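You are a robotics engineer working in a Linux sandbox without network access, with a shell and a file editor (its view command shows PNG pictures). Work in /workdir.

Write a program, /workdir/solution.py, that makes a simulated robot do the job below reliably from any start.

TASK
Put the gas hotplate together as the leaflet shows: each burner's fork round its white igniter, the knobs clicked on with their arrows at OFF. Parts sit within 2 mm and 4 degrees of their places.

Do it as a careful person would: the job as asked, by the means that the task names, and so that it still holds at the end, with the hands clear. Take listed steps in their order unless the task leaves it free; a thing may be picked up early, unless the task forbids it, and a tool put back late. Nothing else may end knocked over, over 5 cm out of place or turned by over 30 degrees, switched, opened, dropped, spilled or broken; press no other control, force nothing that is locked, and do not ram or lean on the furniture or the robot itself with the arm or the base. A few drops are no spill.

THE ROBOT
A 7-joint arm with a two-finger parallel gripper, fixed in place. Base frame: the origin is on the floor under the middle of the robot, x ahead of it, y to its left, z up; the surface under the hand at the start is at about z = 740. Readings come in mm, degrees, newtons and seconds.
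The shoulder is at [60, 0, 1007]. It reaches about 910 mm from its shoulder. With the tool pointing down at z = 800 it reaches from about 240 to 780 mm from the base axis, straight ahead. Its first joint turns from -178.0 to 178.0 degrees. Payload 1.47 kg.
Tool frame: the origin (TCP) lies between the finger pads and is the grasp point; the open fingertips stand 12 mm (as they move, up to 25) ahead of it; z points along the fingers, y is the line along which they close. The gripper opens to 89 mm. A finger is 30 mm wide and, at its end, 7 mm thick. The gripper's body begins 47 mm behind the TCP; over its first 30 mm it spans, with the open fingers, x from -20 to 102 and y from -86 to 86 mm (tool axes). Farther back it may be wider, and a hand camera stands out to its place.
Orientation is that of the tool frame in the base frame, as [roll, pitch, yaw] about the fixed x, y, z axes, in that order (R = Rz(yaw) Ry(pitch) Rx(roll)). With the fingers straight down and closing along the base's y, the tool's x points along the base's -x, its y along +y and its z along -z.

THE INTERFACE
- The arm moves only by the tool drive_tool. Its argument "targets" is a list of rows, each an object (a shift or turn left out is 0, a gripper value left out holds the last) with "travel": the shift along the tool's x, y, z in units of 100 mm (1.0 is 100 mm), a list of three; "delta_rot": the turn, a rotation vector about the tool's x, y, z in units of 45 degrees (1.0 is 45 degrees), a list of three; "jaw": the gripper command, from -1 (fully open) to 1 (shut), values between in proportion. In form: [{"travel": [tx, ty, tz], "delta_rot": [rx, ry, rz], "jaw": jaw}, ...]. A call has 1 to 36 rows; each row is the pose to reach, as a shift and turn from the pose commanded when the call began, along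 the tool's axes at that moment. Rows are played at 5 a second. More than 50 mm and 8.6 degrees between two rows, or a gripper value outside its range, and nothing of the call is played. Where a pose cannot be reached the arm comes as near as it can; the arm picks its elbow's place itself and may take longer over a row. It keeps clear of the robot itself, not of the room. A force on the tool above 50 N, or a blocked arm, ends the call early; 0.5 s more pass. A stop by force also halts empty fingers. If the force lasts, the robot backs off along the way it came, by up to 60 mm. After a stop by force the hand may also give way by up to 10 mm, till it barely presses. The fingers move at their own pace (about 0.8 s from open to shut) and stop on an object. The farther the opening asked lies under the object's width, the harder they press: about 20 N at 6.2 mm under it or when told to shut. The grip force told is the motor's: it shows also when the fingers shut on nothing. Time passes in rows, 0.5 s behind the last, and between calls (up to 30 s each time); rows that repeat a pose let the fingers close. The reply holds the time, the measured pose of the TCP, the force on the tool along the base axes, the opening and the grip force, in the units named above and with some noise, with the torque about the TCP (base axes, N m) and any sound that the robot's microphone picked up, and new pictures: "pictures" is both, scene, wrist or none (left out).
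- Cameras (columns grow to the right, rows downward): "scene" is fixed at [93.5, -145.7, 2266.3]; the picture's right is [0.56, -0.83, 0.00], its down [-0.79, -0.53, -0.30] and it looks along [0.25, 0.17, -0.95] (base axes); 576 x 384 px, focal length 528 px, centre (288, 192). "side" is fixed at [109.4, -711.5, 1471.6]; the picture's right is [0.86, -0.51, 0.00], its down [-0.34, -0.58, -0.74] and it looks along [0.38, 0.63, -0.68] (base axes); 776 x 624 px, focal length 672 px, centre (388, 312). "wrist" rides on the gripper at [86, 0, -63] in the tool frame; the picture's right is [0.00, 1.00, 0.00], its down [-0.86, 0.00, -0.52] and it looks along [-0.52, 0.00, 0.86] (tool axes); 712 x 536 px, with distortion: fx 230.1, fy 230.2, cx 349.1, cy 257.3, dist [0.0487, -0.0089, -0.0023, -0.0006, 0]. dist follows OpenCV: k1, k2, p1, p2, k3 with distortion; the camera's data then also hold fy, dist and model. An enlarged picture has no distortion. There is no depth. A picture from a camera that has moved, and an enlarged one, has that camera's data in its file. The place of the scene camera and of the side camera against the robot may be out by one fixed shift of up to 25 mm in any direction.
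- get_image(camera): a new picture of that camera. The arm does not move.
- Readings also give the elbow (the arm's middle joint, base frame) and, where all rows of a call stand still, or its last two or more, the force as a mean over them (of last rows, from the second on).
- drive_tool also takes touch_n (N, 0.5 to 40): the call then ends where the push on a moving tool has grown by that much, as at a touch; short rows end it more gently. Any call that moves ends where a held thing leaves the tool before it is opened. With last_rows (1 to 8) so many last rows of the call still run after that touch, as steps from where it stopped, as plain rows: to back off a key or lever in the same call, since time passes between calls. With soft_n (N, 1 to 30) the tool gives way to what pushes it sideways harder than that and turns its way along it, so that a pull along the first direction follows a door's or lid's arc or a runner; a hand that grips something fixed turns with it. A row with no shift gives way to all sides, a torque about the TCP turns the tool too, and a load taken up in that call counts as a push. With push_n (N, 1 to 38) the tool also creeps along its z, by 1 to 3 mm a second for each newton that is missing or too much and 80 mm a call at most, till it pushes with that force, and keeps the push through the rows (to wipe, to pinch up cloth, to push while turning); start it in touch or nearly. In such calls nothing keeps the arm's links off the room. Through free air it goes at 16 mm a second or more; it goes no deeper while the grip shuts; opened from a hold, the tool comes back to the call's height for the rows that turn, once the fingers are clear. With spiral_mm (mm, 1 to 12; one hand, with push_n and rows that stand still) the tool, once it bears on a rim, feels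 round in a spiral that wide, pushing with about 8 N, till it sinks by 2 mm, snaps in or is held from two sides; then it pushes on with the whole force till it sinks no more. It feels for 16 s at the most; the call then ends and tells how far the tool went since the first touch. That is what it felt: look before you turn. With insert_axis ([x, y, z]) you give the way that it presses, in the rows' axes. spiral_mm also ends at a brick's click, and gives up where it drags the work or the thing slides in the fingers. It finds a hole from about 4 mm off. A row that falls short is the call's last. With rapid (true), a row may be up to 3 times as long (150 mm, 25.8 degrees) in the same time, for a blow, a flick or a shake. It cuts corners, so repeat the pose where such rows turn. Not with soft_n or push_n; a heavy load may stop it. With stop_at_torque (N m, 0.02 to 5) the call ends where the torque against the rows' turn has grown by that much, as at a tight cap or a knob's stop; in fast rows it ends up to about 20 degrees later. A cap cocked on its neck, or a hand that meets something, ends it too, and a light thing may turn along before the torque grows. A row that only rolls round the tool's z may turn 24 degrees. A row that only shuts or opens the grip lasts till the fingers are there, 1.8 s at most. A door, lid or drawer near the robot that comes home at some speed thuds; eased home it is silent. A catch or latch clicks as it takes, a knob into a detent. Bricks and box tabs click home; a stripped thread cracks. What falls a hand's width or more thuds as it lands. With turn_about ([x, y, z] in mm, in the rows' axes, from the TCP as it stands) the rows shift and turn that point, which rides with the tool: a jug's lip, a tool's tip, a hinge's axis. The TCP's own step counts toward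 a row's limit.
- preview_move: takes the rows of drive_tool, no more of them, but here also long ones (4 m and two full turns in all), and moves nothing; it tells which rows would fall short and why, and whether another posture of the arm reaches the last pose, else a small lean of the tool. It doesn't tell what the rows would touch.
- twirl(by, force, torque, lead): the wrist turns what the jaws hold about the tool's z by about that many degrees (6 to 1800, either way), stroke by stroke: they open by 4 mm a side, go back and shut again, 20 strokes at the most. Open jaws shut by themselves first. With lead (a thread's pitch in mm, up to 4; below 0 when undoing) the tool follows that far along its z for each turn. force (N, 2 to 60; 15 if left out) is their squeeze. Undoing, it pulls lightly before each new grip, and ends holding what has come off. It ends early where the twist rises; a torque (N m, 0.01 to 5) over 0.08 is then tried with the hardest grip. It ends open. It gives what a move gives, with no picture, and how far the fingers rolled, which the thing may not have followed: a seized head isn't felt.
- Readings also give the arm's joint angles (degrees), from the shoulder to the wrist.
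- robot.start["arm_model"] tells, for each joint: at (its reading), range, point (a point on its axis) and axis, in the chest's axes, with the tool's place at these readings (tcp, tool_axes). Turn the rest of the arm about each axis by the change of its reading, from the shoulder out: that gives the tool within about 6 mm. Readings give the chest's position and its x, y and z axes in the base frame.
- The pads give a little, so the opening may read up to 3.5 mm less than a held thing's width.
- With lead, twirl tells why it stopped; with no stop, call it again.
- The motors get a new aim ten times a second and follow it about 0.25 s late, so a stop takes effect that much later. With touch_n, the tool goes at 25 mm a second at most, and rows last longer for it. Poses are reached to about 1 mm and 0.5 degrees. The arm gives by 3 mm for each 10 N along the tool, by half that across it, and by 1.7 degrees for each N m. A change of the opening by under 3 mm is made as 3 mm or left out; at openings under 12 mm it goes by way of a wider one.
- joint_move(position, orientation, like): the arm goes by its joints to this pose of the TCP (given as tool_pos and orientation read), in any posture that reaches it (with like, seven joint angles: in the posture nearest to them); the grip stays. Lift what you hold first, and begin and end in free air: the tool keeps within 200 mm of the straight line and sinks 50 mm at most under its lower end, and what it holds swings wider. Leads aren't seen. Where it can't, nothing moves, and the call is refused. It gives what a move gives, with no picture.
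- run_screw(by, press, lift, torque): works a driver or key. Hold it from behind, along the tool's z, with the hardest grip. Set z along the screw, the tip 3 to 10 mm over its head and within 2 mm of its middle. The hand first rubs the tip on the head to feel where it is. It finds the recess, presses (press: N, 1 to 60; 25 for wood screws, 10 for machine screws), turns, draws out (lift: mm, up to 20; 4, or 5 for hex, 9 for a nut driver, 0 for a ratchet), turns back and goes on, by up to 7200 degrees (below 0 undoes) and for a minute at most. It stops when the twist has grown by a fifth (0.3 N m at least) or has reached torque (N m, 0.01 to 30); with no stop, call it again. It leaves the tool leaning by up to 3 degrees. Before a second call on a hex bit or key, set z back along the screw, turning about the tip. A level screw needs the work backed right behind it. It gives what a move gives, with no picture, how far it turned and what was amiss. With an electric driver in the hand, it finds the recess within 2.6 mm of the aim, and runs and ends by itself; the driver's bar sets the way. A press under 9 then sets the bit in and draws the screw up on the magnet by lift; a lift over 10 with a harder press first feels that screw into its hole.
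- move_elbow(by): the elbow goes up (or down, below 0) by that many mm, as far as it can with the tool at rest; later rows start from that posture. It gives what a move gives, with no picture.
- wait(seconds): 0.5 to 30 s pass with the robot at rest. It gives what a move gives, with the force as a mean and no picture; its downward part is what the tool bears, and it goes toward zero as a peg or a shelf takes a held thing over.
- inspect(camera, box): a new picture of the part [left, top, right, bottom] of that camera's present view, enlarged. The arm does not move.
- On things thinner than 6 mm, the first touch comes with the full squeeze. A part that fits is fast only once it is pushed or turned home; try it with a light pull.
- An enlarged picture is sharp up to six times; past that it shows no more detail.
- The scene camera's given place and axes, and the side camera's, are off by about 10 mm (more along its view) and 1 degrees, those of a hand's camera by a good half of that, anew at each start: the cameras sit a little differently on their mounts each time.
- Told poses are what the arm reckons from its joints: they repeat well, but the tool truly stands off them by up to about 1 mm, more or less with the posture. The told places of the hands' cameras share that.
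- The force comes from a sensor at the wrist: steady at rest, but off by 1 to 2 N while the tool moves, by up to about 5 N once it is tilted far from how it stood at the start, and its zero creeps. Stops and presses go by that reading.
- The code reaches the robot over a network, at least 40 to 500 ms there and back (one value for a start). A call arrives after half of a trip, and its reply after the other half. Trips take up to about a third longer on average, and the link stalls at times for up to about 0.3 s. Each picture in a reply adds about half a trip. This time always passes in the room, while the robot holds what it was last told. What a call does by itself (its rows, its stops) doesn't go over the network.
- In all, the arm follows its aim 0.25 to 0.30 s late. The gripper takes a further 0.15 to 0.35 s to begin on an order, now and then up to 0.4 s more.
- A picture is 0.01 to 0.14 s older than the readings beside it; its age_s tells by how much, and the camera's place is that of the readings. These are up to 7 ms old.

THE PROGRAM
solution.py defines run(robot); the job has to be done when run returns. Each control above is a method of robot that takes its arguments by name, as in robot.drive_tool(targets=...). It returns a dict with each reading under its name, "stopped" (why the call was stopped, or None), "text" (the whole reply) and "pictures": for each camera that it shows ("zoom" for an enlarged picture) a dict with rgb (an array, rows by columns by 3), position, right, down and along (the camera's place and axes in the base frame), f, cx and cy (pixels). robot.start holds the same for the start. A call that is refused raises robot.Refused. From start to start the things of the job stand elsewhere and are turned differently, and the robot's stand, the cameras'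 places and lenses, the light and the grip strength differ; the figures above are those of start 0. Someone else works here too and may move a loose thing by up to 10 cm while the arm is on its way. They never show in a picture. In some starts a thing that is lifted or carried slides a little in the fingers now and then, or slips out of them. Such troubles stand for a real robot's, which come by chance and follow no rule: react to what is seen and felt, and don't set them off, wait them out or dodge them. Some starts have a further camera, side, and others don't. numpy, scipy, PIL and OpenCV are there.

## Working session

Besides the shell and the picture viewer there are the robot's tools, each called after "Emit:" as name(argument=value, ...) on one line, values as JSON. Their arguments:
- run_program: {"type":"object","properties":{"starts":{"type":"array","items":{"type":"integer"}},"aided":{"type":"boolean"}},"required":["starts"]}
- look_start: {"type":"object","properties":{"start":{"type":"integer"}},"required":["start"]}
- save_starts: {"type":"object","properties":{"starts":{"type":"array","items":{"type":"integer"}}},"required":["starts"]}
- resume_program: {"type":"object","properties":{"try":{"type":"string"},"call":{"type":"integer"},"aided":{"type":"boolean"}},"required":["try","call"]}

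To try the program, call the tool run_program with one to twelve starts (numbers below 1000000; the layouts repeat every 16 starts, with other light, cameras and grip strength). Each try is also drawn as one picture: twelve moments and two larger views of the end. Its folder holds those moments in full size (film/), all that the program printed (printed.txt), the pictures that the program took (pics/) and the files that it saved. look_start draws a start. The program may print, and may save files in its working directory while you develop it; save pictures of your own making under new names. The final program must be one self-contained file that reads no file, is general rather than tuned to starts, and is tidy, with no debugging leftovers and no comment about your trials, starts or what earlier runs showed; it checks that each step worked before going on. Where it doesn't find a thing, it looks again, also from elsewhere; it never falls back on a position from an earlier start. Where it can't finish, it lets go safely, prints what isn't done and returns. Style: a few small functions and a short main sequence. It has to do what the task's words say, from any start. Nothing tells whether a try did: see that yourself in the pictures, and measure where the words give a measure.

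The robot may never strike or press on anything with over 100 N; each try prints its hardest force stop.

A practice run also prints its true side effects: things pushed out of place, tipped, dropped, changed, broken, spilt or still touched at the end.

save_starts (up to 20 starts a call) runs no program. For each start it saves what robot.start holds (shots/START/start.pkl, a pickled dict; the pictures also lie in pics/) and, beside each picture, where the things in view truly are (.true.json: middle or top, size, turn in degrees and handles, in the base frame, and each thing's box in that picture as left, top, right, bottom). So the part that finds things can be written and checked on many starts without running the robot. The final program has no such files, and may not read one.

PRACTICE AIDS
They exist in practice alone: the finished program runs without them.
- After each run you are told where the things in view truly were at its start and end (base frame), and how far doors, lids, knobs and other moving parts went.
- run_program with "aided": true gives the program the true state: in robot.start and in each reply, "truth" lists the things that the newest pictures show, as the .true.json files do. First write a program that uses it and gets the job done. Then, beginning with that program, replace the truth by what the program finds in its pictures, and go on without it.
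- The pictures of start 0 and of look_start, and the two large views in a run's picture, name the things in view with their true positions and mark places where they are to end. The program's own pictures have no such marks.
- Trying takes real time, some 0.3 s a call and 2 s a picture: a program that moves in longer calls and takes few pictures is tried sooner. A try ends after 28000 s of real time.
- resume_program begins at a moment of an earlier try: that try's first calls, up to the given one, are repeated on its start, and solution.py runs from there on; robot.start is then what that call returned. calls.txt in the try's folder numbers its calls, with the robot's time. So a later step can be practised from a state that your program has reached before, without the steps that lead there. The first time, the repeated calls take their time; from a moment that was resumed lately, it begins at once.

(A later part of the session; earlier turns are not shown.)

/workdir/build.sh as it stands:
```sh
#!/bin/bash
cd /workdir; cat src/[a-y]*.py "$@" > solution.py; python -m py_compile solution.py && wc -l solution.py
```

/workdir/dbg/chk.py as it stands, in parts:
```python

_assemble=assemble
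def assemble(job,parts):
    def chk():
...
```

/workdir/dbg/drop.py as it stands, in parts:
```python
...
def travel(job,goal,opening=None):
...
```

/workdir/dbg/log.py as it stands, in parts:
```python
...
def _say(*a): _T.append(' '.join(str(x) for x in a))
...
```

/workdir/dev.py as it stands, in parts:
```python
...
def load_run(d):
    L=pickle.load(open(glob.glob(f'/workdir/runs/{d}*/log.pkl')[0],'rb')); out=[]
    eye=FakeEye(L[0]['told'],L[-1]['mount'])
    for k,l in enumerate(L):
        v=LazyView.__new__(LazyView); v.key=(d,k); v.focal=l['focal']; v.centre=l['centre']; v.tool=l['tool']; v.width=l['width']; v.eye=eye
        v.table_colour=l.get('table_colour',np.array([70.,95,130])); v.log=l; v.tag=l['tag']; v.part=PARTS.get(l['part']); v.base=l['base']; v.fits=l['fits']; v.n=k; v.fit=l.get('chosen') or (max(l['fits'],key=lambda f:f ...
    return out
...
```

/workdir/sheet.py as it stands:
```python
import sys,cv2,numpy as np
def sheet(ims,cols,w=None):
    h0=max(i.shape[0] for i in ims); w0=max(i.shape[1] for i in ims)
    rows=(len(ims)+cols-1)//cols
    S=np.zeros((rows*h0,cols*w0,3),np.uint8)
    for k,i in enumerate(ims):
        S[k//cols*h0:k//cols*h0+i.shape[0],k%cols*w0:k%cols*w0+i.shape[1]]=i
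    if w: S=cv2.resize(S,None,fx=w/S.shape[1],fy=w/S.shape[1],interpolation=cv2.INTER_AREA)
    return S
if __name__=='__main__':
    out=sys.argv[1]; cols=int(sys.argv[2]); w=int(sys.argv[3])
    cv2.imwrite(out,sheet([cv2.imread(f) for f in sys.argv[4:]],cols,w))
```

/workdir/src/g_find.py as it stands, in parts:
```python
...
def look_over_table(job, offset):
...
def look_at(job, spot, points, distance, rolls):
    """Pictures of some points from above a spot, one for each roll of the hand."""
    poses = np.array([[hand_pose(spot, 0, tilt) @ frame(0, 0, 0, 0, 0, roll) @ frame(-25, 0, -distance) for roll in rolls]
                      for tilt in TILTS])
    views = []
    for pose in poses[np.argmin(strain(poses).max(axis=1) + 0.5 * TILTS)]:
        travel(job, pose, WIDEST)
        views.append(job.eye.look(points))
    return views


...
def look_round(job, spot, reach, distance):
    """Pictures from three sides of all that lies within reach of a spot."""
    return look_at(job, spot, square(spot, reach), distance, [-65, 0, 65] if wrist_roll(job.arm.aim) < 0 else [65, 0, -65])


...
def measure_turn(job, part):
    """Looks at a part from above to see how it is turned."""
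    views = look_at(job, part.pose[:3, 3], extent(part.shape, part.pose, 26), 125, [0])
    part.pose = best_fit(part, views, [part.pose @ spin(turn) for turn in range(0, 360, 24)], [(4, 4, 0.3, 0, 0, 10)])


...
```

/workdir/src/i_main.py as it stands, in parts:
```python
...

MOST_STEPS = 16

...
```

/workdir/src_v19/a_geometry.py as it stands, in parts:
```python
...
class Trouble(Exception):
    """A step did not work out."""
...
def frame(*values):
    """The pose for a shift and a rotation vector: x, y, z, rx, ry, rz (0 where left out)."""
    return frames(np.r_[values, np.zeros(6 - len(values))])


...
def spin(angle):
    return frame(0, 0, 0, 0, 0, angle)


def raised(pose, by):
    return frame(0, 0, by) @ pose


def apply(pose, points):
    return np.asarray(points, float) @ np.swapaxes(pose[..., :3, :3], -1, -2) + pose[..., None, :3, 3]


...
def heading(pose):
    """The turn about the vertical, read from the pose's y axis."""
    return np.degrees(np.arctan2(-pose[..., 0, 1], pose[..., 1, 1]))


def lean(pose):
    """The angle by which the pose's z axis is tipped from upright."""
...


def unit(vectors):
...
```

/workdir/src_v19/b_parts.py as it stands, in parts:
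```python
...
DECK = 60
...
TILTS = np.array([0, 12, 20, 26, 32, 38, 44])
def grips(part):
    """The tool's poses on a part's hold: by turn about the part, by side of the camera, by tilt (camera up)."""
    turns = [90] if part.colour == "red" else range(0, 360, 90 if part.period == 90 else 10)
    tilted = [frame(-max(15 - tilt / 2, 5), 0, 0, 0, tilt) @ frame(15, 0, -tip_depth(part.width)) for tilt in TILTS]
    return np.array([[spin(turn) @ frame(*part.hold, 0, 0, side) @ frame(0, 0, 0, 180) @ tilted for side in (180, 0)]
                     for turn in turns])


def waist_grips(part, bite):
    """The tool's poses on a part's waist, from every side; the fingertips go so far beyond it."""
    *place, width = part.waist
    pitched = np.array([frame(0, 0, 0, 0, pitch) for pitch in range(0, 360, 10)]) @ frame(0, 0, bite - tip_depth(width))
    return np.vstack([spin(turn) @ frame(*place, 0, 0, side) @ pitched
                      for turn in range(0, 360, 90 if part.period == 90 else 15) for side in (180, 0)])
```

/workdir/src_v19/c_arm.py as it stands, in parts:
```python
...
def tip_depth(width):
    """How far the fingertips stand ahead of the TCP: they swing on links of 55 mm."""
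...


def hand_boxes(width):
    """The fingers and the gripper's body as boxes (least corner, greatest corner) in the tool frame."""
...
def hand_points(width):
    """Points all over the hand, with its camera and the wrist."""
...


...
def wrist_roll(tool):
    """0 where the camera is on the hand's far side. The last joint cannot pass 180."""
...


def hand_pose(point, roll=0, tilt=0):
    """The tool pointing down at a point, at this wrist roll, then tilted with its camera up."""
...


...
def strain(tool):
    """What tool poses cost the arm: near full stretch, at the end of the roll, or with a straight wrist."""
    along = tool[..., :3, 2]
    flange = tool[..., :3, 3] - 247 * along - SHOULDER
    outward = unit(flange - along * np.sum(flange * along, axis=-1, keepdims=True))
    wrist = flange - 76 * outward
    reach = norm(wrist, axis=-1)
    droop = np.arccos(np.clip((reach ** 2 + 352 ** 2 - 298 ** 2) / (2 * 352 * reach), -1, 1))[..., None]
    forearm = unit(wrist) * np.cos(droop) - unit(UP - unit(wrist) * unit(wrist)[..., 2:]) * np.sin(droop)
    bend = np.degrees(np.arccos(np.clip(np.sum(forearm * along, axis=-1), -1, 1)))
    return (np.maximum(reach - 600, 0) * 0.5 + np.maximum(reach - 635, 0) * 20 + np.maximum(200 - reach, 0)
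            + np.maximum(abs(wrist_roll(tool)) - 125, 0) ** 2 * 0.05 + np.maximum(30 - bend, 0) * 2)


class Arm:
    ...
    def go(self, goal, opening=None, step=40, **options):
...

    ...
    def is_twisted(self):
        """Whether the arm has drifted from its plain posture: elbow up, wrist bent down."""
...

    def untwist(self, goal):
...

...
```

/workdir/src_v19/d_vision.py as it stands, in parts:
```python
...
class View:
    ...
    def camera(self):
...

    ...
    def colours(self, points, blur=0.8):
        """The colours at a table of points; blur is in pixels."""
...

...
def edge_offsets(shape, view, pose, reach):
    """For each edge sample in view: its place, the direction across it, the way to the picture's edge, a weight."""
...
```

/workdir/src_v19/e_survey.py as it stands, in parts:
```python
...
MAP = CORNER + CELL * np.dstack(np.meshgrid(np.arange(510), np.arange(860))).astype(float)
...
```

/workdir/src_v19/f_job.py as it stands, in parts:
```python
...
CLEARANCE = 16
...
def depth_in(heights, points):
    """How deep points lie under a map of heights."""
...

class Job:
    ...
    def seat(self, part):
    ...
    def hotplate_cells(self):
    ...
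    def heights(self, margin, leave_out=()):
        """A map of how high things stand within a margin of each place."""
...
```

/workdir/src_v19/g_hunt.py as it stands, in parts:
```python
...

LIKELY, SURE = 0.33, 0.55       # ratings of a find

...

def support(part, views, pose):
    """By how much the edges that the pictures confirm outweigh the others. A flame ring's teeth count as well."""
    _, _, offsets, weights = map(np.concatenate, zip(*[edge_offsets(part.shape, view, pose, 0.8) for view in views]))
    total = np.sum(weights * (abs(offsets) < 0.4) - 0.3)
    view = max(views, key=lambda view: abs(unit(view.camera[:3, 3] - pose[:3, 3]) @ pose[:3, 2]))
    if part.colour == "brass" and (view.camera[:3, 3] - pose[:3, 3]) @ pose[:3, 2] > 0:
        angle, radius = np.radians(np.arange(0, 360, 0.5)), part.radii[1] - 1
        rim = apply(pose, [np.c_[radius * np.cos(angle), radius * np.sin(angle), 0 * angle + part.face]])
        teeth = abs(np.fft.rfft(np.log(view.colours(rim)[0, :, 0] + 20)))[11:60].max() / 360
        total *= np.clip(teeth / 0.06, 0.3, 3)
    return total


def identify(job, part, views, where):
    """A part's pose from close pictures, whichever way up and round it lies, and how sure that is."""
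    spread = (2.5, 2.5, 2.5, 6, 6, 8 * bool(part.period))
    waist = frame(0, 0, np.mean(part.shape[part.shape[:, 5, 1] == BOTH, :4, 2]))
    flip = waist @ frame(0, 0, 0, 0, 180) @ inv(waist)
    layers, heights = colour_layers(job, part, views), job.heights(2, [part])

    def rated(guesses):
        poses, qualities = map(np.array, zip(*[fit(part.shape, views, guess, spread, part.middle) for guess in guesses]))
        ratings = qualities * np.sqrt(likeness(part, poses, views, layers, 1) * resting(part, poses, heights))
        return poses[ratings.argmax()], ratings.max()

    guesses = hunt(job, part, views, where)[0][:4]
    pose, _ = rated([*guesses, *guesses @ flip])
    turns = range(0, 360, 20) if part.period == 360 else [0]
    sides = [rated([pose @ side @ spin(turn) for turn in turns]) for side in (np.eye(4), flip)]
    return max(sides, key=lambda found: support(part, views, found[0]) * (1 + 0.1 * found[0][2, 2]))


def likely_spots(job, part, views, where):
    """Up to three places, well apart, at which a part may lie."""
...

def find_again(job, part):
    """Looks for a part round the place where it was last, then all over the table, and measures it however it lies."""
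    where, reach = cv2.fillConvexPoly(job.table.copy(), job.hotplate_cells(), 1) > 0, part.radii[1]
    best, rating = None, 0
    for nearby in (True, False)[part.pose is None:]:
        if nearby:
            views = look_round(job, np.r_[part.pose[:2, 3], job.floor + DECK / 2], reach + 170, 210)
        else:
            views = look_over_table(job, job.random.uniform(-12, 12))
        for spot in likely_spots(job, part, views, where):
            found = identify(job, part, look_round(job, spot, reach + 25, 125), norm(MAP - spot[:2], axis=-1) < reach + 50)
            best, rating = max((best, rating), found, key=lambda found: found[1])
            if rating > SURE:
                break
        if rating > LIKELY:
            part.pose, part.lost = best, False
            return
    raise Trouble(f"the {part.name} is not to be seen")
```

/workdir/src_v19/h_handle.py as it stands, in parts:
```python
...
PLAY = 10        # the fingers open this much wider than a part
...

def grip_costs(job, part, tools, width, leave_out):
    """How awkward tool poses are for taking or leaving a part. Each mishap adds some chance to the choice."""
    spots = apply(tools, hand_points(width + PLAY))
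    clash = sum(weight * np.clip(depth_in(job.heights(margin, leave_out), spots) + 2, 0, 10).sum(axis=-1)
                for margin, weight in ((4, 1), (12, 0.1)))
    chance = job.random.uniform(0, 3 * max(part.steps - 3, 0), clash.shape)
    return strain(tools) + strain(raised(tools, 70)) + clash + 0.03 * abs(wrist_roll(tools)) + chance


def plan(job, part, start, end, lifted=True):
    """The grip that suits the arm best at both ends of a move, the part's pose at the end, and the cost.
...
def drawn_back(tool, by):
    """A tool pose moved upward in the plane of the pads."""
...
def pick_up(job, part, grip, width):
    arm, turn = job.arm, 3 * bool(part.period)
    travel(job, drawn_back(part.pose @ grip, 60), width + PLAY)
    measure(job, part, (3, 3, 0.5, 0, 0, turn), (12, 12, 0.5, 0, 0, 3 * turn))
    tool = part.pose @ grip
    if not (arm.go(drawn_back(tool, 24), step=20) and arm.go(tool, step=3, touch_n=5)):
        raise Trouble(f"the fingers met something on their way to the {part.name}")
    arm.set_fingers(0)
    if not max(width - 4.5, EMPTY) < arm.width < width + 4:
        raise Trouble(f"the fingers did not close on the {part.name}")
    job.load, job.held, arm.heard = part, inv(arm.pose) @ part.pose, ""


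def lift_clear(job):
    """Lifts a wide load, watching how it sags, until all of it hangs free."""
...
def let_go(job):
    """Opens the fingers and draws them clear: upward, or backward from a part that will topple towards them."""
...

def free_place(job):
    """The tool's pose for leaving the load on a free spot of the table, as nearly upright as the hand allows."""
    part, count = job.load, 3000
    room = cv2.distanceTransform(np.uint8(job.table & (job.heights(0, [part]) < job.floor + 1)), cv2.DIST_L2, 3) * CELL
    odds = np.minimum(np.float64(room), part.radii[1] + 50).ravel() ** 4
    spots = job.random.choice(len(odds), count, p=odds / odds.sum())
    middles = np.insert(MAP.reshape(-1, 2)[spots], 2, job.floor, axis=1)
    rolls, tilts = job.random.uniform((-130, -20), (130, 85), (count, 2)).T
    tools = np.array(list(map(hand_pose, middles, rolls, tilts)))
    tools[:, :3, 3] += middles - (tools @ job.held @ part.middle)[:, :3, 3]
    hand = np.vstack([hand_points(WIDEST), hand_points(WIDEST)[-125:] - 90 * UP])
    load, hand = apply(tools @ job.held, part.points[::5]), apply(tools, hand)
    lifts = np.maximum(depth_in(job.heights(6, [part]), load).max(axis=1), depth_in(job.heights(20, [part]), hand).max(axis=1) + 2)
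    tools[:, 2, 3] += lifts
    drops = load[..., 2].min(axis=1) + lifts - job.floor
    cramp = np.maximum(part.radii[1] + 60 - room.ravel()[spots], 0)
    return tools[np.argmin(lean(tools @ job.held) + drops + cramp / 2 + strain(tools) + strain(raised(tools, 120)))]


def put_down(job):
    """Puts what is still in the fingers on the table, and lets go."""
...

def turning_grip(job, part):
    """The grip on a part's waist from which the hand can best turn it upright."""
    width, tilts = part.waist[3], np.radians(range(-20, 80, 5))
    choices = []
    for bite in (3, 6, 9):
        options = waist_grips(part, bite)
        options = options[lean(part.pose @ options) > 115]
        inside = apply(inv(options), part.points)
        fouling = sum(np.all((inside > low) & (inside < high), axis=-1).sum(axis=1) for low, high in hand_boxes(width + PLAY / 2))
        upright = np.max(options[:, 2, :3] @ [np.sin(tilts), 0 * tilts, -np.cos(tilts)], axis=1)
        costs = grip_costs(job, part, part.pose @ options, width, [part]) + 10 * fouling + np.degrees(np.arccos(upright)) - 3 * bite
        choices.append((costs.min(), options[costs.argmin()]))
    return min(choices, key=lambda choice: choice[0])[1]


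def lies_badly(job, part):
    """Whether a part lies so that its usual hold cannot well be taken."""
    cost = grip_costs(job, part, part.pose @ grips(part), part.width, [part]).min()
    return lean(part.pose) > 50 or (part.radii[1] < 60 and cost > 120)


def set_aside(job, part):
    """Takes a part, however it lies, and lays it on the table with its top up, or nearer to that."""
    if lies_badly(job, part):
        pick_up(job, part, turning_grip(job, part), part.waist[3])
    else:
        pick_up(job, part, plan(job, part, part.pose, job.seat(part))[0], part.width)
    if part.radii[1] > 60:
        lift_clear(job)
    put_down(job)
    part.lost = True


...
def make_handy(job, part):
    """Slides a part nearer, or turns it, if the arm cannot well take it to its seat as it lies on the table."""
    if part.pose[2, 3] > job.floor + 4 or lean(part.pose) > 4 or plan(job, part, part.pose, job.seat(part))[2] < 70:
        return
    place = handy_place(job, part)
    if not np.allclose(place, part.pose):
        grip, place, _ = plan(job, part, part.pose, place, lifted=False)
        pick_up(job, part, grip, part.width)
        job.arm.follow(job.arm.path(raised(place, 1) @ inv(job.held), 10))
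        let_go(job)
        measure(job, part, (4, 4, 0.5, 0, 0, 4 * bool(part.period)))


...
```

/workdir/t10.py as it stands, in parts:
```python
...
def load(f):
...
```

View /workdir/v/a.png

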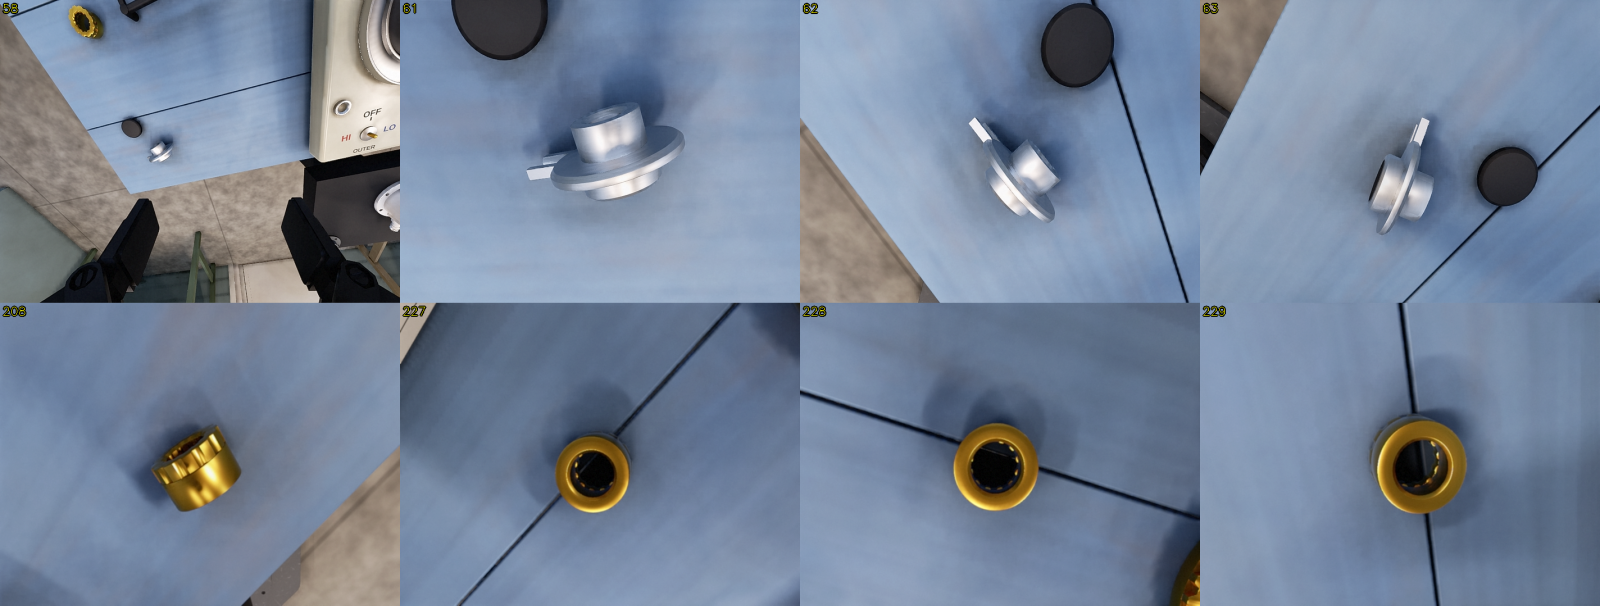

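```bash
cd /workdir && export OMP_NUM_THREADS=1 OPENBLAS_NUM_THREADS=1; cat t28.py | head -40; python - <<'E'
import pickle
C=pickle.load(open('cases.pkl','rb')); print(type(C),len(C)); print(C[0])
E
```

```text
from t23 import *
R=pickle.load(open('t26.pkl','rb')); ims=[]
for i in map(int,sys.argv[1:]):
    c,V,views,j,part,where=setup(i); views=[V[k] for k in c['close']]
    print(c['truth'],[true_of(v,part.name,R[i][:3,3]) for v in views][:1],R[i][:3,3])
    for v in views: ims.append(overlay(v,part.shape[::3],R[i],gamma=.9))
cv2.imwrite('v/a.png',sheet(ims,3,2000))
<class 'list'> 93
{'run': '016_start22', 'wide': [12, 13, 14], 'close': [15, 16, 17], 'truth': {'name': 'large drip ring', 'centre': [449.0, 138.0, 811.0], 'size': [178.0, 178.0, 14.0], 'yaw': -119.0, 'tilt': 2, 'foot_top_z': [799.0, 823.0]}}
```

```bash
cd /workdir && export OMP_NUM_THREADS=1 OPENBLAS_NUM_THREADS=1; cat > t35.py <<'E'
# which end is the top? teeth measure for both flips of brass parts
from dev import *
C=pickle.load(open('cases.pkl','rb'))
cases=[(c['run'],c['close']) for c in C if 'flame' in c['truth']['name']]+[('019_start103',[k-2,k-1,k]) for k in(169,189,209,229,249,272,295)]+[('019_start102',[k-2,k-1,k]) for k in (415,458,481,504)]
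def teeth(part,views,pose,dz,dr):
    out=[]
    for view in views:
        a=np.radians(np.arange(0,360,.5)); r=part.radii[1]-dr
        rim=apply(pose,[np.c_[r*np.cos(a),r*np.sin(a),0*a+part.face-dz]])
        out.append((abs(np.fft.rfft(np.log(view.colours(rim)[0,:,0]+20)))[11:60].max()/360, unit(view.camera[:3,3]-pose[:3,3])@pose[:3,2]))
    return np.array(out)
for run,ks in cases[-11:-4]:
    V=load_run(run); views=[V[k] for k in ks]; part=views[-1].part
    fs=views[-1].fits[-2:]
    for f in fs:
        print(run,ks[-1],part.name,'lean %.0f q %.2f sup %.0f'%(lean(f['pose']),f['q'],support(part,views,f['pose'])),'axis',f['pose'][:3,2],*[teeth(part,views,f['pose'],*p)[:,0] for p in((0,1),(3,0.5))],teeth(part,views,f['pose'],0,1)[:,1])
E
python t35.py
```

```text
019_start103 169 inner flame crown lean 89 q 0.64 sup 130 axis [-0.93  0.36  0.02] [0.05 0.07 0.05] [0.1  0.04 0.05] [ 0.04 -0.21 -0.16]
019_start103 169 inner flame crown lean 91 q 0.70 sup 103 axis [ 0.93 -0.36 -0.01] [0.07 0.04 0.06] [0.12 0.08 0.09] [0.07 0.31 0.26]
019_start103 189 inner flame crown lean 89 q 0.62 sup 129 axis [-0.93  0.35  0.02] [0.05 0.07 0.04] [0.08 0.04 0.05] [ 0.08 -0.18 -0.13]
019_start103 189 inner flame crown lean 91 q 0.68 sup 87 axis [ 0.93 -0.36 -0.01] [0.09 0.03 0.07] [0.09 0.09 0.12] [0.04 0.29 0.24]
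019_start103 209 inner flame crown lean 89 q 0.64 sup 140 axis [-0.94  0.35  0.02] [0.05 0.06 0.05] [0.1  0.04 0.04] [ 0.08 -0.18 -0.12]
019_start103 209 inner flame crown lean 91 q 0.69 sup 104 axis [ 0.93 -0.36 -0.02] [0.08 0.04 0.05] [0.1  0.09 0.12] [0.03 0.29 0.23]
019_start103 229 inner flame crown lean 2 q 0.82 sup 75 axis [-0.02 -0.02  1.  ] [0. 0. 0.] [0.01 0.   0.01] [0.98 0.99 0.96]
019_start103 229 inner flame crown lean 178 q 0.78 sup 226 axis [ 0.02  0.02 -1.  ] [0.04 0.   0.08] [0.04 0.01 0.04] [-0.97 -0.99 -0.95]
019_start103 249 inner flame crown lean 89 q 0.67 sup 147 axis [-0.94  0.35  0.02] [0.04 0.04 0.03] [0.06 0.05 0.06] [ 0.06 -0.19 -0.13]
019_start103 249 inner flame crown lean 91 q 0.68 sup 77 axis [ 0.94 -0.35 -0.02] [0.08 0.03 0.06] [0.11 0.09 0.13] [0.05 0.3  0.23]
019_start103 272 large flame ring lean 0 q 0.50 sup 723 axis [ 0. -0.  1.] [0.3  0.27 0.27] [0.24 0.23 0.17] [0.98 0.97 0.96]
019_start103 272 large flame ring lean 176 q 0.51 sup 241 axis [ 0.06 -0.03 -1.  ] [0.18 0.19 0.13] [0.22 0.18 0.11] [-0.95 -0.95 -0.96]
019_start103 295 small flame ring lean 1 q 0.59 sup 506 axis [-0.02 -0.01  1.  ] [0.24 0.13 0.16] [0.15 0.11 0.15] [0.94 0.99 0.91]
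019_start103 295 small flame ring lean 180 q 0.59 sup 248 axis [ 0. -0. -1.] [0.07 0.07 0.07] [0.07 0.09 0.09] [-0.93 -0.99 -0.89]
```

```bash
cd /workdir && export OMP_NUM_THREADS=1 OPENBLAS_NUM_THREADS=1; cat t26.py; python - <<'E'
def sub(f,a,b):
    s=open(f).read(); assert s.count(a)==1,(f,a,s.count(a)); open(f,'w').write(s.replace(a,b))
f='src/g_hunt.py'
s=open(f).read()
a=s.index('def support('); b=s.index('def identify(')
s=s[:a]+'''def teeth(part, view, pose):
    """How clearly a flame ring's teeth show where they should; 1 if they face away."""
    facing = unit(view.camera[:3, 3] - pose[:3, 3]) @ pose[:3, 2]
    angle, radius = np.radians(np.arange(0, 360, 0.5)), part.radii[1] - 1
    rim = apply(pose, [np.c_[radius * np.cos(angle), radius * np.sin(angle), 0 * angle + part.face - 3 * (1 - facing)]])
    ripple = abs(np.fft.rfft(np.log(view.colours(rim)[0, :, 0] + 20)))[11:60].max() / 360
    return np.clip(ripple / 0.06, 0.3, 3) if facing > -0.5 else 1


def support(part, views, pose):
    """By how much the edges that the pictures confirm outweigh the others. A flame ring's teeth count as well."""
    _, _, offsets, weights = map(np.concatenate, zip(*[edge_offsets(part.shape, view, pose, 0.8) for view in views]))
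    total = np.sum(weights * (abs(offsets) < 0.4) - 0.3)
    return total * np.mean([teeth(part, view, pose) for view in views]) if part.colour == "brass" else total


def settled(job, part, pose):
    """A measured pose brought to rest: flat, and on the table or the hotplate's top, where it is nearly so."""
    upright = spin(heading(pose)) @ frame(0, 0, 0, 0, 180 * (lean(pose) > 90))
    flat = frame(*(pose @ part.middle)[:3, 3]) @ upright @ inv(part.middle)
    for guess in (flat, pose):
        points = apply(guess, part.points)
        gap = min((points[:, 2].min() - level for level in (job.floor, job.floor + DECK)), key=abs)
        if abs(gap) < 4 and abs(points - apply(pose, part.points)).max() < 2.5:
            return raised(guess, -gap)
    return pose


'''+s[b:]
a=s.index('def find_again(')
s=s[:a]+'''def find_again(job, part):
    """Looks for a part round the place where it was last, then all over the table, and measures it however it lies."""
    where, reach = cv2.fillConvexPoly(job.table.copy(), job.hotplate_cells(), 1) > 0, part.radii[1]
    finds = [(None, 0)]
    for nearby in (True, False)[part.pose is None:]:
        if nearby:
            views = look_round(job, np.r_[part.pose[:2, 3], job.floor + DECK / 2], reach + 170, 210)
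        else:
            views = look_over_table(job, job.random.uniform(-12, 12))
        for spot in likely_spots(job, part, views, where):
            with suppress(Trouble):
                close = look_round(job, spot, reach + 25, 125)
                finds.append(identify(job, part, close, norm(MAP - spot[:2], axis=-1) < reach + 50))
            if finds[-1][1] > SURE:
                break
        pose, rating = max(finds, key=lambda found: found[1])
        if rating > (LIKELY if nearby else FAINT):
            part.pose, part.lost = settled(job, part, pose), False
            return
    raise Trouble(f"the {part.name} is not to be seen")


'''
s=s.replace('LIKELY, SURE = 0.33, 0.55       # ratings of a find','FAINT, LIKELY, SURE = 0.25, 0.33, 0.55       # ratings of a find')
open(f,'w').write(s)

sub('src/g_find.py','''    poses = np.array([[hand_pose(spot, 0, tilt) @ frame(0, 0, 0, 0, 0, roll) @ frame(-25, 0, -distance) for roll in rolls]
                      for tilt in TILTS])
    views = []
    for pose in poses[np.argmin(strain(poses).max(axis=1) + 0.5 * TILTS)]:
''','''    tilts, farther = np.reshape(np.meshgrid(TILTS, (0, 60, 120, 200)), (2, -1))
    poses = np.array([[hand_pose(spot, 0, tilt) @ spin(roll) @ frame(-25, 0, -distance - more) for roll in rolls]
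                      for tilt, more in zip(tilts, farther)])
    views = []
    for pose in poses[np.argmin(strain(poses).max(axis=1) + 0.5 * tilts + farther)]:
''')

sub('src/b_parts.py','''    tilted = [frame(-max(15 - tilt / 2, 5), 0, 0, 0, tilt) @ frame(15, 0, -tip_depth(part.width)) for tilt in TILTS]
''','''    deeper = np.minimum(TILTS / 4, part.hold[2] - 3) * (part.hold[1] > 0)
    tilted = [frame(-max(15 - tilt / 2, 5), 0, depth, 0, tilt) @ frame(15, 0, -tip_depth(part.width))
              for tilt, depth in zip(TILTS, deeper)]
''')
sub('src/b_parts.py','''def waist_grips(part, bite):
    """The tool's poses on a part's waist, from every side; the fingertips go so far beyond it."""
    *place, width = part.waist
    pitched = np.array([frame(0, 0, 0, 0, pitch) for pitch in range(0, 360, 10)]) @ frame(0, 0, bite - tip_depth(width))
''','''def waist_grips(part, aside, bite):
    """The tool's poses on a part's waist, from every side; the fingertips go so far aside of it and beyond it."""
    *place, width = part.waist
    pitched = np.array([frame(0, 0, 0, 0, pitch) for pitch in range(0, 360, 10)]) @ frame(aside, 0, bite - tip_depth(width))
''')

f='src/h_handle.py'
sub(f,'''def grip_costs(job, part, tools, width, leave_out):
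    """How awkward tool poses are for taking or leaving a part. Each mishap adds some chance to the choice."""
    spots = apply(tools, hand_points(width + PLAY))
    clash = sum(weight * np.clip(depth_in(job.heights(margin, leave_out), spots) + 2, 0, 10).sum(axis=-1)
                for margin, weight in ((4, 1), (12, 0.1)))
    chance = job.random.uniform(0, 3 * max(part.steps - 3, 0), clash.shape)
    return strain(tools) + strain(raised(tools, 70)) + clash + 0.03 * abs(wrist_roll(tools)) + chance
''','''def clash(job, tools, width, leave_out):
    """How much the open hand, at these poses, runs into other things or comes near them."""
    spots = apply(tools, hand_points(width + PLAY))
    return sum(weight * np.clip(depth_in(job.heights(margin, leave_out), spots) + 2, 0, 10).sum(axis=-1)
               for margin, weight in ((4, 1), (12, 0.1)))


def grip_costs(job, part, tools, width, leave_out):
    """How awkward tool poses are for taking or leaving a part. Each mishap adds some chance to the choice."""
    costs = strain(tools) + strain(raised(tools, 70)) + clash(job, tools, width, leave_out) + 0.03 * abs(wrist_roll(tools))
    return costs + job.random.uniform(0, 2 * max(part.steps - 3, 0), costs.shape)
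''')
sub(f,'''    if not (arm.go(drawn_back(tool, 24), step=20) and arm.go(tool, step=3, touch_n=5)):
        raise Trouble(f"the fingers met something on their way to the {part.name}")
''','''    if not (arm.go(drawn_back(tool, 24), step=20) and arm.go(tool, step=3, touch_n=5)):
        if norm((arm.pose - tool)[:3, 3]) > 2.5:
            raise Trouble(f"the fingers met something on their way to the {part.name}")
        arm.go(raised(arm.aim, 1.5))
''')
s=open(f).read()
a=s.index('def turning_grip('); b=s.index('def set_aside(')
s=s[:a]+'''def turning_grip(job, part):
    """The grip on a part's waist from which the hand can best turn it upright."""
    width, tilts = part.waist[3], np.radians(range(-20, 66, 5))
    choices = []
    for aside, bite in ((-8, 2), (0, 3), (8, 2), (-7, 5), (0, 6), (7, 5), (0, 9)):
        options = waist_grips(part, aside, bite)
        lowest = apply(part.pose @ options, hand_points(width + PLAY))[..., 2].min(axis=1)
        options = options[(lean(part.pose @ options) > 120) & (lowest > job.floor + 0.5)]
        inside = apply(inv(options), part.points)
        fouling = sum(np.all((inside > low) & (inside < high), axis=-1).sum(axis=1) for low, high in hand_boxes(width + PLAY / 2))
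        upright = np.clip(options[:, 2, :3] @ [np.sin(tilts), 0 * tilts, -np.cos(tilts)], -1, 1).max(axis=1)
        costs = grip_costs(job, part, part.pose @ options, width, [part]) + 10 * fouling + np.degrees(np.arccos(upright))
        choices += zip(costs - 2 * bite, options)
    if not choices:
        raise Trouble(f"the {part.name} offers no hold")
    return min(choices, key=lambda choice: choice[0])[1]


def lies_badly(job, part):
    """Whether a part lies so that its usual hold cannot well be taken."""
    return lean(part.pose) > 50 or (part.radii[1] < 60 and clash(job, part.pose @ grips(part), part.width, [part]).min() > 100)


'''+s[b:]
open(f,'w').write(s)
sub(f,'''    return tools[np.argmin(lean(tools @ job.held) + drops + cramp / 2 + strain(tools) + strain(raised(tools, 120)))]
''','''    leans, straight_wrist = lean(tools @ job.held), np.maximum(tilts - 35 - abs(rolls) / 2, 0)
    costs = leans + 3 * np.maximum(leans - 68, 0) + drops + cramp / 2 + 5 * straight_wrist
    return tools[np.argmin(costs + strain(tools) + strain(raised(tools, 120)))]
''')
sub(f,'part, count = job.load, 3000','part, count = job.load, 6000')
sub(f,'plan(job, part, part.pose, job.seat(part))[2] < 70:','plan(job, part, part.pose, job.seat(part))[2] < 50:')
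sub('src/i_main.py','MOST_STEPS = 16','MOST_STEPS = 24')
E
python t35.py | cut -c1-90; grep -h -B3 "plan tilt" runs/01[678]*/log.txt | awk '/^==/{p=$0} /plan tilt/{if($9>=45&&$9<70) print p,$3,$5,$7,$9}'
```

```text
from t23 import *
def one(i):
    c,V,views,j,part,where=setup(i); t0=time.time(); t=c['truth']; views=[V[k] for k in c['close']]
    where=where&(norm(MAP-t['centre'][:2],axis=-1)<part.radii[1]+50)
    P,r=identify(j,part,views,where); d=norm(cen(part,P)-t['centre'])
    yaw=wrap(heading(P)-t['yaw'],90) if part.period and t['tilt']<10 else 0
    good=d<3.5 and abs(lean(P)-t['tilt'])<8 and abs(yaw)<5
    m='%s %d %s tilt %d | d %.1f lean %.0f yaw %.0f r %.2f | %s %.0fs'%('ok ' if good else 'BAD',i,part.name,t['tilt'],d,lean(P),yaw,r,"",time.time()-t0)
    s=[0,1]
    return good,m,s[0]/s[1],r,P
if __name__=='__main__':
    ids=[int(a) for a in sys.argv[1:]] or [i for i,c in enumerate(C) if c['close']]
    with Pool(2) as p: R=p.map(one,ids,chunksize=4)
    pickle.dump({i:r[-1] for i,r in zip(ids,R)},open('t26.pkl','wb'))
    for g,m,ratio,r,P in R:
        if not g or ratio>.7 or r<.45 or len(sys.argv)>1: print(m)
    print(sum(r[0] for r in R),len(R))
019_start103 169 inner flame crown lean 89 q 0.64 sup 128 axis [-0.93  0.36  0.02] [0.05 0
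019_start103 169 inner flame crown lean 91 q 0.70 sup 267 axis [ 0.93 -0.36 -0.01] [0.07 0
019_start103 189 inner flame crown lean 89 q 0.62 sup 124 axis [-0.93  0.35  0.02] [0.05 0
019_start103 189 inner flame crown lean 91 q 0.68 sup 223 axis [ 0.93 -0.36 -0.01] [0.09 0
019_start103 209 inner flame crown lean 89 q 0.64 sup 142 axis [-0.94  0.35  0.02] [0.05 0
019_start103 209 inner flame crown lean 91 q 0.69 sup 238 axis [ 0.93 -0.36 -0.02] [0.08 0
019_start103 229 inner flame crown lean 2 q 0.82 sup 75 axis [-0.02 -0.02  1.  ] [0. 0. 0.
019_start103 229 inner flame crown lean 178 q 0.78 sup 226 axis [ 0.02  0.02 -1.  ] [0.04 
019_start103 249 inner flame crown lean 89 q 0.67 sup 122 axis [-0.94  0.35  0.02] [0.04 0
019_start103 249 inner flame crown lean 91 q 0.68 sup 238 axis [ 0.94 -0.35 -0.02] [0.08 0
019_start103 272 large flame ring lean 0 q 0.50 sup 723 axis [ 0. -0.  1.] [0.3  0.27 0.27
019_start103 272 large flame ring lean 176 q 0.51 sup 241 axis [ 0.06 -0.03 -1.  ] [0.18 0
019_start103 295 small flame ring lean 1 q 0.59 sup 630 axis [-0.02 -0.01  1.  ] [0.24 0.1
019_start103 295 small flame ring lean 180 q 0.59 sup 248 axis [ 0. -0. -1.] [0.07 0.07 0.
== small burner disc 38 -1 38 53
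== red gas knob 0 149 12 64
== large grate 12 10 -29 53
== large grate 12 9 -29 51
== red gas knob 0 17 150 66
== red gas knob 0 146 -22 54
== small burner disc 38 -1 38 52
== red gas knob 0 150 12 66
== small flame ring 44 20 41 61
== red gas knob 12 16 -26 58
== small burner disc 38 -2 -39 57
== red gas knob 0 -150 -26 66
== red gas knob 0 146 10 54
== red gas knob 0 18 150 66
== red gas knob 0 19 147 55
== small burner disc 38 -2 -39 57
```

```bash
cd /workdir && export OMP_NUM_THREADS=1 OPENBLAS_NUM_THREADS=1; python - <<'E'
def sub(f,a,b):
    s=open(f).read(); assert s.count(a)==1,(f,a,s.count(a)); open(f,'w').write(s.replace(a,b))
sub('src/h_handle.py','''    leans, straight_wrist = lean(tools @ job.held), np.maximum(tilts - 35 - abs(rolls) / 2, 0)
    costs = leans + 3 * np.maximum(leans - 68, 0) + drops + cramp / 2 + 5 * straight_wrist
''','''    leans = lean(tools @ job.held)
    costs = leans + 3 * np.maximum(leans - 68, 0) + drops + cramp / 2
''')
sub('src/c_arm.py','''    return (np.maximum(reach - 600, 0) * 0.5 + np.maximum(reach - 635, 0) * 20 + np.maximum(200 - reach, 0)
            + np.maximum(abs(wrist_roll(tool)) - 125, 0) ** 2 * 0.05 + np.maximum(30 - bend, 0) * 2)
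''','''    roll = abs(wrist_roll(tool))
    return (np.maximum(reach - 600, 0) * 0.5 + np.maximum(reach - 635, 0) * 20 + np.maximum(200 - reach, 0)
            + np.maximum(roll - 125, 0) ** 2 * 0.05 + np.maximum(30 - bend, 0) * 2 + np.maximum(135 - lean(tool) - 0.42 * roll, 0) * 5)
''')
E
cat > mkflip.py <<'E'
import sys
s=open('src/h_handle.py').read()
def fn(n):
    a=s.index('def %s('%n); return s[a:s.index('\n\n\n',a)]+'\n'
t=fn('turning_grip').replace('def turning_grip','def _wrong_grip').replace('np.clip(options[:, 2, :3]','np.clip(-options[:, 2, :3]')
t+=fn('free_place').replace('def free_place','def _wrong_place').replace('leans = lean(','leans = 180 - lean(')
t+='''
# practice only: turns parts upside down, then has the program turn them back
def review(job): pass
def check_hotplate(job): pass
class _Done(Exception): pass
def put_on(job,part): raise _Done()
def assemble(job,parts):
    if len(parts)>10: return
    sets=%s
    for k in sets[int(np.random.default_rng().integers(len(sets))) if _J0[0] not in _PICK else _PICK[_J0[0]]]:
        p=job.parts[k]; _say('==',p.name); _J[:]=[job,p.name,k]
        try:
            if job.arm.is_twisted(): untwist(job)
            if p.lost: find_again(job,p)
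            if p.period==360: measure_turn(job,p)
            p.steps=1
            pick_up(job,p,_wrong_grip(job,p),p.waist[3])
            if p.radii[1]>60: lift_clear(job)
            t=_wrong_place(job); travel(job,raised(t,CLEARANCE)); job.arm.go(raised(job.arm.aim,-200),step=3,touch_n=4)
            _say('  DROP at',(job.arm.pose@job.held)[:3,3],'lean %%.0f'%%lean(job.arm.pose@job.held)); let_go(job)
        except Trouble as t: put_down(job)
        p.lost=True
        try: _assemble(job,[p])
        except _Done: _say('  seated True')
        except Trouble as t: _say('  SKIPPED')
MOST_STEPS=10
_J0=[None]; _PICK=%s
_survey=survey
def survey(job):
    _survey(job); _J0[0]=min(_PICK,key=lambda k:norm(job.parts[0].pose[:2,3]-k))
'''%(sys.argv[1],sys.argv[2])
open('dbg/flip.py','w').write('_assemble=assemble\n'+t)
E
for s in 0 1 2 3 4 5 6 7 8 9 10 11 12 13 14 15; do python -c "
import json,glob
t=json.load(open(sorted(glob.glob('shots/$s/pics/*scene*.true.json'))[0]))
t=t if isinstance(t,list) else t.get('things',t)
print($s,[x['centre'][:2] for x in t if x['name']=='large drip ring'],end='; ')"; done; grep -h "^found" runs/017*/log.txt | cut -c1-20 | tr '\n' ' '
```

```text
0 [[411.0, 509.0]]; 1 [[409.0, 417.0]]; 2 [[457.0, 499.0]]; 3 [[375.0, 462.0]]; 4 [[378.0, 445.0]]; 5 [[365.0, 453.0]]; 6 [[360.0, 376.0]]; 7 [[387.0, 418.0]]; 8 [[400.0, 424.0]]; 9 [[352.0, 416.0]]; 10 [[362.0, 451.0]]; 11 [[310.0, 346.0]]; 12 [[391.0, 428.0]]; 13 [[454.0, 384.0]]; 14 [[400.0, 447.0]]; 15 [[357.0, 452.0]]; found [[376, 446], [ found [[467, 194], [ found [[364, 452], [ found [None, [380, - found [None, [380, - found [None, [380, - found [None, [380, - found [None, [380, - found [None, [380, - found [None, [380, - found [[358, 378], [ found [[449, 133], [ found [[449, 133], [ found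 [[449, 133], [ found [[386, 418], [ found [[398, 426], [ found [[350, 416], [ found [[362, 452], [ found [[310, 346], [ found [[390, 430], [ found [[449, 168], [ found [[449, 168], [ found [[449, 168], [ found [[449, 168], [ found [[454, 384], [ found [[398, 448], [ found [[356, 452], [ 
```

```bash
cd /workdir && python mkflip.py "[[2,7,12],[3,5,9],[4,8,0],[6,1,13]]" "{(409,417):0,(457,499):1,(310,346):2,(454,384):3}" && ./build.sh dbg/log.py dbg/flip.py
```

```text
1584 solution.py
```

Emit:
run_program(starts=[17,18,107,109], aided=true)

```text
start 17: the program ran to its end; ended at 553 s after 183 calls; force stops 0; side effects: none; picture: runs/020_start17/film.png
truly, at the start (base frame, mm): hotplate base middle [428.0, 54.0, 789.0], turned -89.0 degrees; large drip ring middle [409.0, 417.0, 747.0], turned -94.0 degrees; large burner body middle [698.0, 254.0, 756.0], turned -77.0 degrees; large flame ring middle [723.0, 119.0, 748.0], turned -89.0 degrees; black ring cap middle [734.0, -20.0, 747.0], turned -3.0 degrees; inner flame crown middle [432.0, 553.0, 750.0], turned -74.0 degrees; inner burner disc middle [317.0, 598.0, 747.0], turned 27.0 degrees; large grate middle [701.0, 552.0, 774.0], turned -155.0 degrees; small drip ring middle [337.0, -276.0, 747.0], turned -91.0 degrees; small burner body middle [712.0, -134.0, 755.0], turned -66.0 degrees; small flame ring middle [715.0, -294.0, 748.0], turned -69.0 degrees; small burner disc middle [789.0, -393.0, 747.0], turned -169.0 degrees; small grate middle [539.0, -300.0, 774.0], turned -104.0 degrees; red gas knob middle [338.0, -448.0, 754.0], turned 173.0 degrees; red gas knob middle [476.0, -533.0, 754.0], turned 39.0 degrees; red gas knob middle [399.0, -471.0, 754.0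], turned 15.0 degrees
truly, at the end (base frame, mm): hotplate base middle [428.0, 54.0, 789.0], turned -89.0 degrees; large drip ring middle [409.0, 417.0, 747.0], turned -94.0 degrees; large burner body middle [695.0, 253.0, 756.0], turned -77.0 degrees; large flame ring middle [723.0, 119.0, 748.0], turned -89.0 degrees; black ring cap middle [734.0, -20.0, 747.0], turned -3.0 degrees; inner flame crown middle [432.0, 553.0, 750.0], turned -74.0 degrees; inner burner disc middle [355.0, 638.0, 747.0], turned 92.0 degrees; large grate middle [701.0, 552.0, 774.0], turned -155.0 degrees; small drip ring middle [337.0, -276.0, 747.0], turned -91.0 degrees; small burner body middle [712.0, -134.0, 755.0], turned -66.0 degrees; small flame ring middle [715.0, -294.0, 748.0], turned -69.0 degrees; small burner disc middle [789.0, -393.0, 747.0], turned -169.0 degrees; small grate middle [539.0, -300.0, 774.0], turned -104.0 degrees; red gas knob middle [338.0, -448.0, 754.0], turned 173.0 degrees; red gas knob middle [549.0, -482.0, 754.0], turned 16.0 degrees; red gas knob middle [399.0, -471.0, 754.0], turned 15.0 degrees
Trying again: the arm did not get to its goal: out of reach
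The hotplate is put together.

start 18: the program ran to its end; ended at 488 s after 175 calls; force stops 0; side effects: none; picture: runs/020_start18/film.png
truly, at the start (base frame, mm): hotplate base middle [419.0, 110.0, 789.0], turned -89.0 degrees; large drip ring middle [457.0, 499.0, 747.0], turned -109.0 degrees; large burner body middle [706.0, 320.0, 756.0], turned -87.0 degrees; large flame ring middle [676.0, 198.0, 748.0], turned -98.0 degrees; black ring cap middle [686.0, -33.0, 747.0], turned -158.0 degrees; inner flame crown middle [408.0, 671.0, 750.0], turned -67.0 degrees; inner burner disc middle [301.0, 614.0, 747.0], turned -25.0 degrees; large grate middle [737.0, 534.0, 774.0], turned -121.0 degrees; small drip ring middle [348.0, -218.0, 747.0], turned -81.0 degrees; small burner body middle [723.0, -167.0, 755.0], turned -175.0 degrees; small flame ring middle [727.0, -333.0, 748.0], turned 114.0 degrees; small burner disc middle [515.0, -421.0, 747.0], turned 78.0 degrees; small grate middle [570.0, -232.0, 774.0], turned -87.0 degrees; red gas knob middle [311.0, -341.0, 754.0], turned -103.0 degrees; red gas knob middle [418.0, -437.0, 754.0], turned 29.0 degrees; red gas knob middle [429.0, -347.0, 754.0], turned 104.0 degrees
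truly, at the end (base frame, mm): hotplate base middle [419.0, 110.0, 789.0], turned -89.0 degrees; large drip ring middle [457.0, 499.0, 747.0], turned -109.0 degrees; large burner body middle [706.0, 320.0, 756.0], turned -87.0 degrees; large flame ring middle [610.0, 242.0, 748.0], turned 95.0 degrees; black ring cap middle [686.0, -33.0, 747.0], turned -158.0 degrees; inner flame crown middle [408.0, 671.0, 750.0], turned -67.0 degrees; inner burner disc middle [301.0, 614.0, 747.0], turned -25.0 degrees; large grate middle [737.0, 534.0, 774.0], turned -121.0 degrees; small drip ring middle [348.0, -218.0, 747.0], turned -81.0 degrees; small burner body middle [723.0, -167.0, 755.0], turned -175.0 degrees; small flame ring middle [727.0, -333.0, 748.0], turned 114.0 degrees; small burner disc middle [259.0, -442.0, 747.0], turned 8.0 degrees; small grate middle [570.0, -232.0, 774.0], turned -87.0 degrees; red gas knob middle [311.0, -341.0, 754.0], turned -103.0 degrees; red gas knob middle [418.0, -437.0, 754.0], turned 29.0 degrees; red gas knob middle [429.0, -347.0, 754.0], turned 104.0 degrees
Trying again: the fingers did not close on the large flame ring
Trying again: the arm did not get to its goal: out of reach
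Trying again: the arm did not get to its goal: out of reach
Trying again: the arm did not get to its goal: out of reach
Trying again: the arm did not get to its goal: out of reach
Trying again: the arm did not get to its goal: out of reach
Trying again: the fingers did not close on the large flame ring
The hotplate is put together.

start 107: the program ran to its end; ended at 2001 s after 607 calls; force stops 0; side effects: gh big cap on the floor; picture: runs/020_start107/film.png
truly, at the start (base frame, mm): hotplate base middle [446.0, -30.0, 789.0], turned -90.0 degrees; large drip ring middle [310.0, 346.0, 747.0], turned -86.0 degrees; large burner body middle [719.0, 179.0, 756.0], turned -78.0 degrees; large flame ring middle [699.0, 33.0, 748.0], turned -84.0 degrees; black ring cap middle [693.0, -134.0, 747.0], turned -111.0 degrees; inner flame crown middle [300.0, 489.0, 750.0], turned -115.0 degrees; inner burner disc middle [523.0, 254.0, 747.0], turned 71.0 degrees; large grate middle [587.0, 426.0, 774.0], turned 10.0 degrees; small drip ring middle [357.0, -378.0, 747.0], turned -72.0 degrees; small burner body middle [696.0, -260.0, 755.0], turned -95.0 degrees; small flame ring middle [799.0, -424.0, 748.0], turned 83.0 degrees; small burner disc middle [710.0, -396.0, 747.0], turned 162.0 degrees; small grate middle [547.0, -373.0, 774.0], turned 90.0 degrees; red gas knob middle [374.0, -516.0, 754.0], turned 95.0 degrees; red gas knob middle [526.0, -497.0, 754.0], turned 22.0 degrees; red gas knob middle [437.0, -567.0, 754.0], turned -127.0 degrees
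truly, at the end (base frame, mm): hotplate base middle [446.0, -30.0, 789.0], turned -90.0 degrees; large drip ring middle [415.0, 292.0, 747.0], turned -175.0 degrees; large burner body middle [719.0, 179.0, 756.0], turned -78.0 degrees; large flame ring middle [699.0, 33.0, 748.0], turned -84.0 degrees; black ring cap middle [-70.0, -404.0, 7.0], turned -106.0 degrees; inner flame crown middle [338.0, 515.0, 750.0], turned -5.0 degrees; inner burner disc middle [523.0, 254.0, 747.0], turned 71.0 degrees; large grate middle [588.0, 426.0, 774.0], turned 10.0 degrees; small drip ring middle [357.0, -378.0, 747.0], turned -72.0 degrees; small burner body middle [696.0, -260.0, 755.0], turned -95.0 degrees; small flame ring middle [799.0, -424.0, 748.0], turned 83.0 degrees; small burner disc middle [710.0, -396.0, 747.0], turned 162.0 degrees; small grate middle [547.0, -373.0, 774.0], turned 90.0 degrees; red gas knob middle [374.0, -516.0, 754.0], turned 95.0 degrees; red gas knob middle [526.0, -497.0, 754.0], turned 22.0 degrees; red gas knob middle [437.0, -567.0, 754.0], turned -127.0 degrees
Trying again: the black ring cap is not to be seen
Trying again: the black ring cap is not to be seen
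Trying again: the black ring cap is not to be seen
Trying again: the black ring cap is not to be seen
Trying again: the black ring cap is not to be seen
Trying again: the black ring cap is not to be seen
Trying again: the black ring cap is not to be seen
Trying again: the black ring cap is not to be seen
Trying again: the black ring cap is not to be seen
The hotplate is put together.

start 109: the program ran to its end; ended at 360 s after 121 calls; force stops 0; side effects: none; picture: runs/020_start109/film.png
truly, at the start (base frame, mm): hotplate base middle [473.0, 37.0, 789.0], turned -90.0 degrees; large drip ring middle [454.0, 384.0, 747.0], turned -98.0 degrees; large burner body middle [742.0, 205.0, 756.0], turned -53.0 degrees; large flame ring middle [738.0, 67.0, 748.0], turned -91.0 degrees; black ring cap middle [785.0, -59.0, 747.0], turned 75.0 degrees; inner flame crown middle [313.0, 327.0, 750.0], turned 144.0 degrees; inner burner disc middle [485.0, 543.0, 747.0], turned 45.0 degrees; large grate middle [706.0, 505.0, 774.0], turned -74.0 degrees; small drip ring middle [394.0, -338.0, 747.0], turned -91.0 degrees; small burner body middle [748.0, -177.0, 755.0], turned 83.0 degrees; small flame ring middle [767.0, -264.0, 748.0], turned 2.0 degrees; small burner disc middle [807.0, -403.0, 747.0], turned -60.0 degrees; small grate middle [595.0, -370.0, 774.0], turned -106.0 degrees; red gas knob middle [305.0, -516.0, 754.0], turned 64.0 degrees; red gas knob middle [416.0, -478.0, 754.0], turned 83.0 degrees; red gas knob middle [430.0, -565.0, 754.0], turned -167.0 degrees
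truly, at the end (base frame, mm): hotplate base middle [473.0, 37.0, 789.0], turned -90.0 degrees; large drip ring middle [454.0, 384.0, 747.0], turned -98.0 degrees; large burner body middle [742.0, 205.0, 756.0], turned -53.0 degrees; large flame ring middle [738.0, 67.0, 748.0], turned -91.0 degrees; black ring cap middle [785.0, -59.0, 747.0], turned 75.0 degrees; inner flame crown middle [313.0, 327.0, 750.0], turned 144.0 degrees; inner burner disc middle [485.0, 543.0, 747.0], turned 45.0 degrees; large grate middle [706.0, 505.0, 774.0], turned -74.0 degrees; small drip ring middle [405.0, -277.0, 747.0], turned 61.0 degrees; small burner body middle [748.0, -177.0, 755.0], turned 83.0 degrees; small flame ring middle [355.0, 604.0, 748.0], turned 3.0 degrees; small burner disc middle [807.0, -403.0, 747.0], turned -60.0 degrees; small grate middle [595.0, -370.0, 774.0], turned -106.0 degrees; red gas knob middle [305.0, -516.0, 754.0], turned 64.0 degrees; red gas knob middle [413.0, -465.0, 754.0], turned -8.0 degrees; red gas knob middle [430.0, -565.0, 754.0], turned -167.0 degrees
The hotplate is put together.
```

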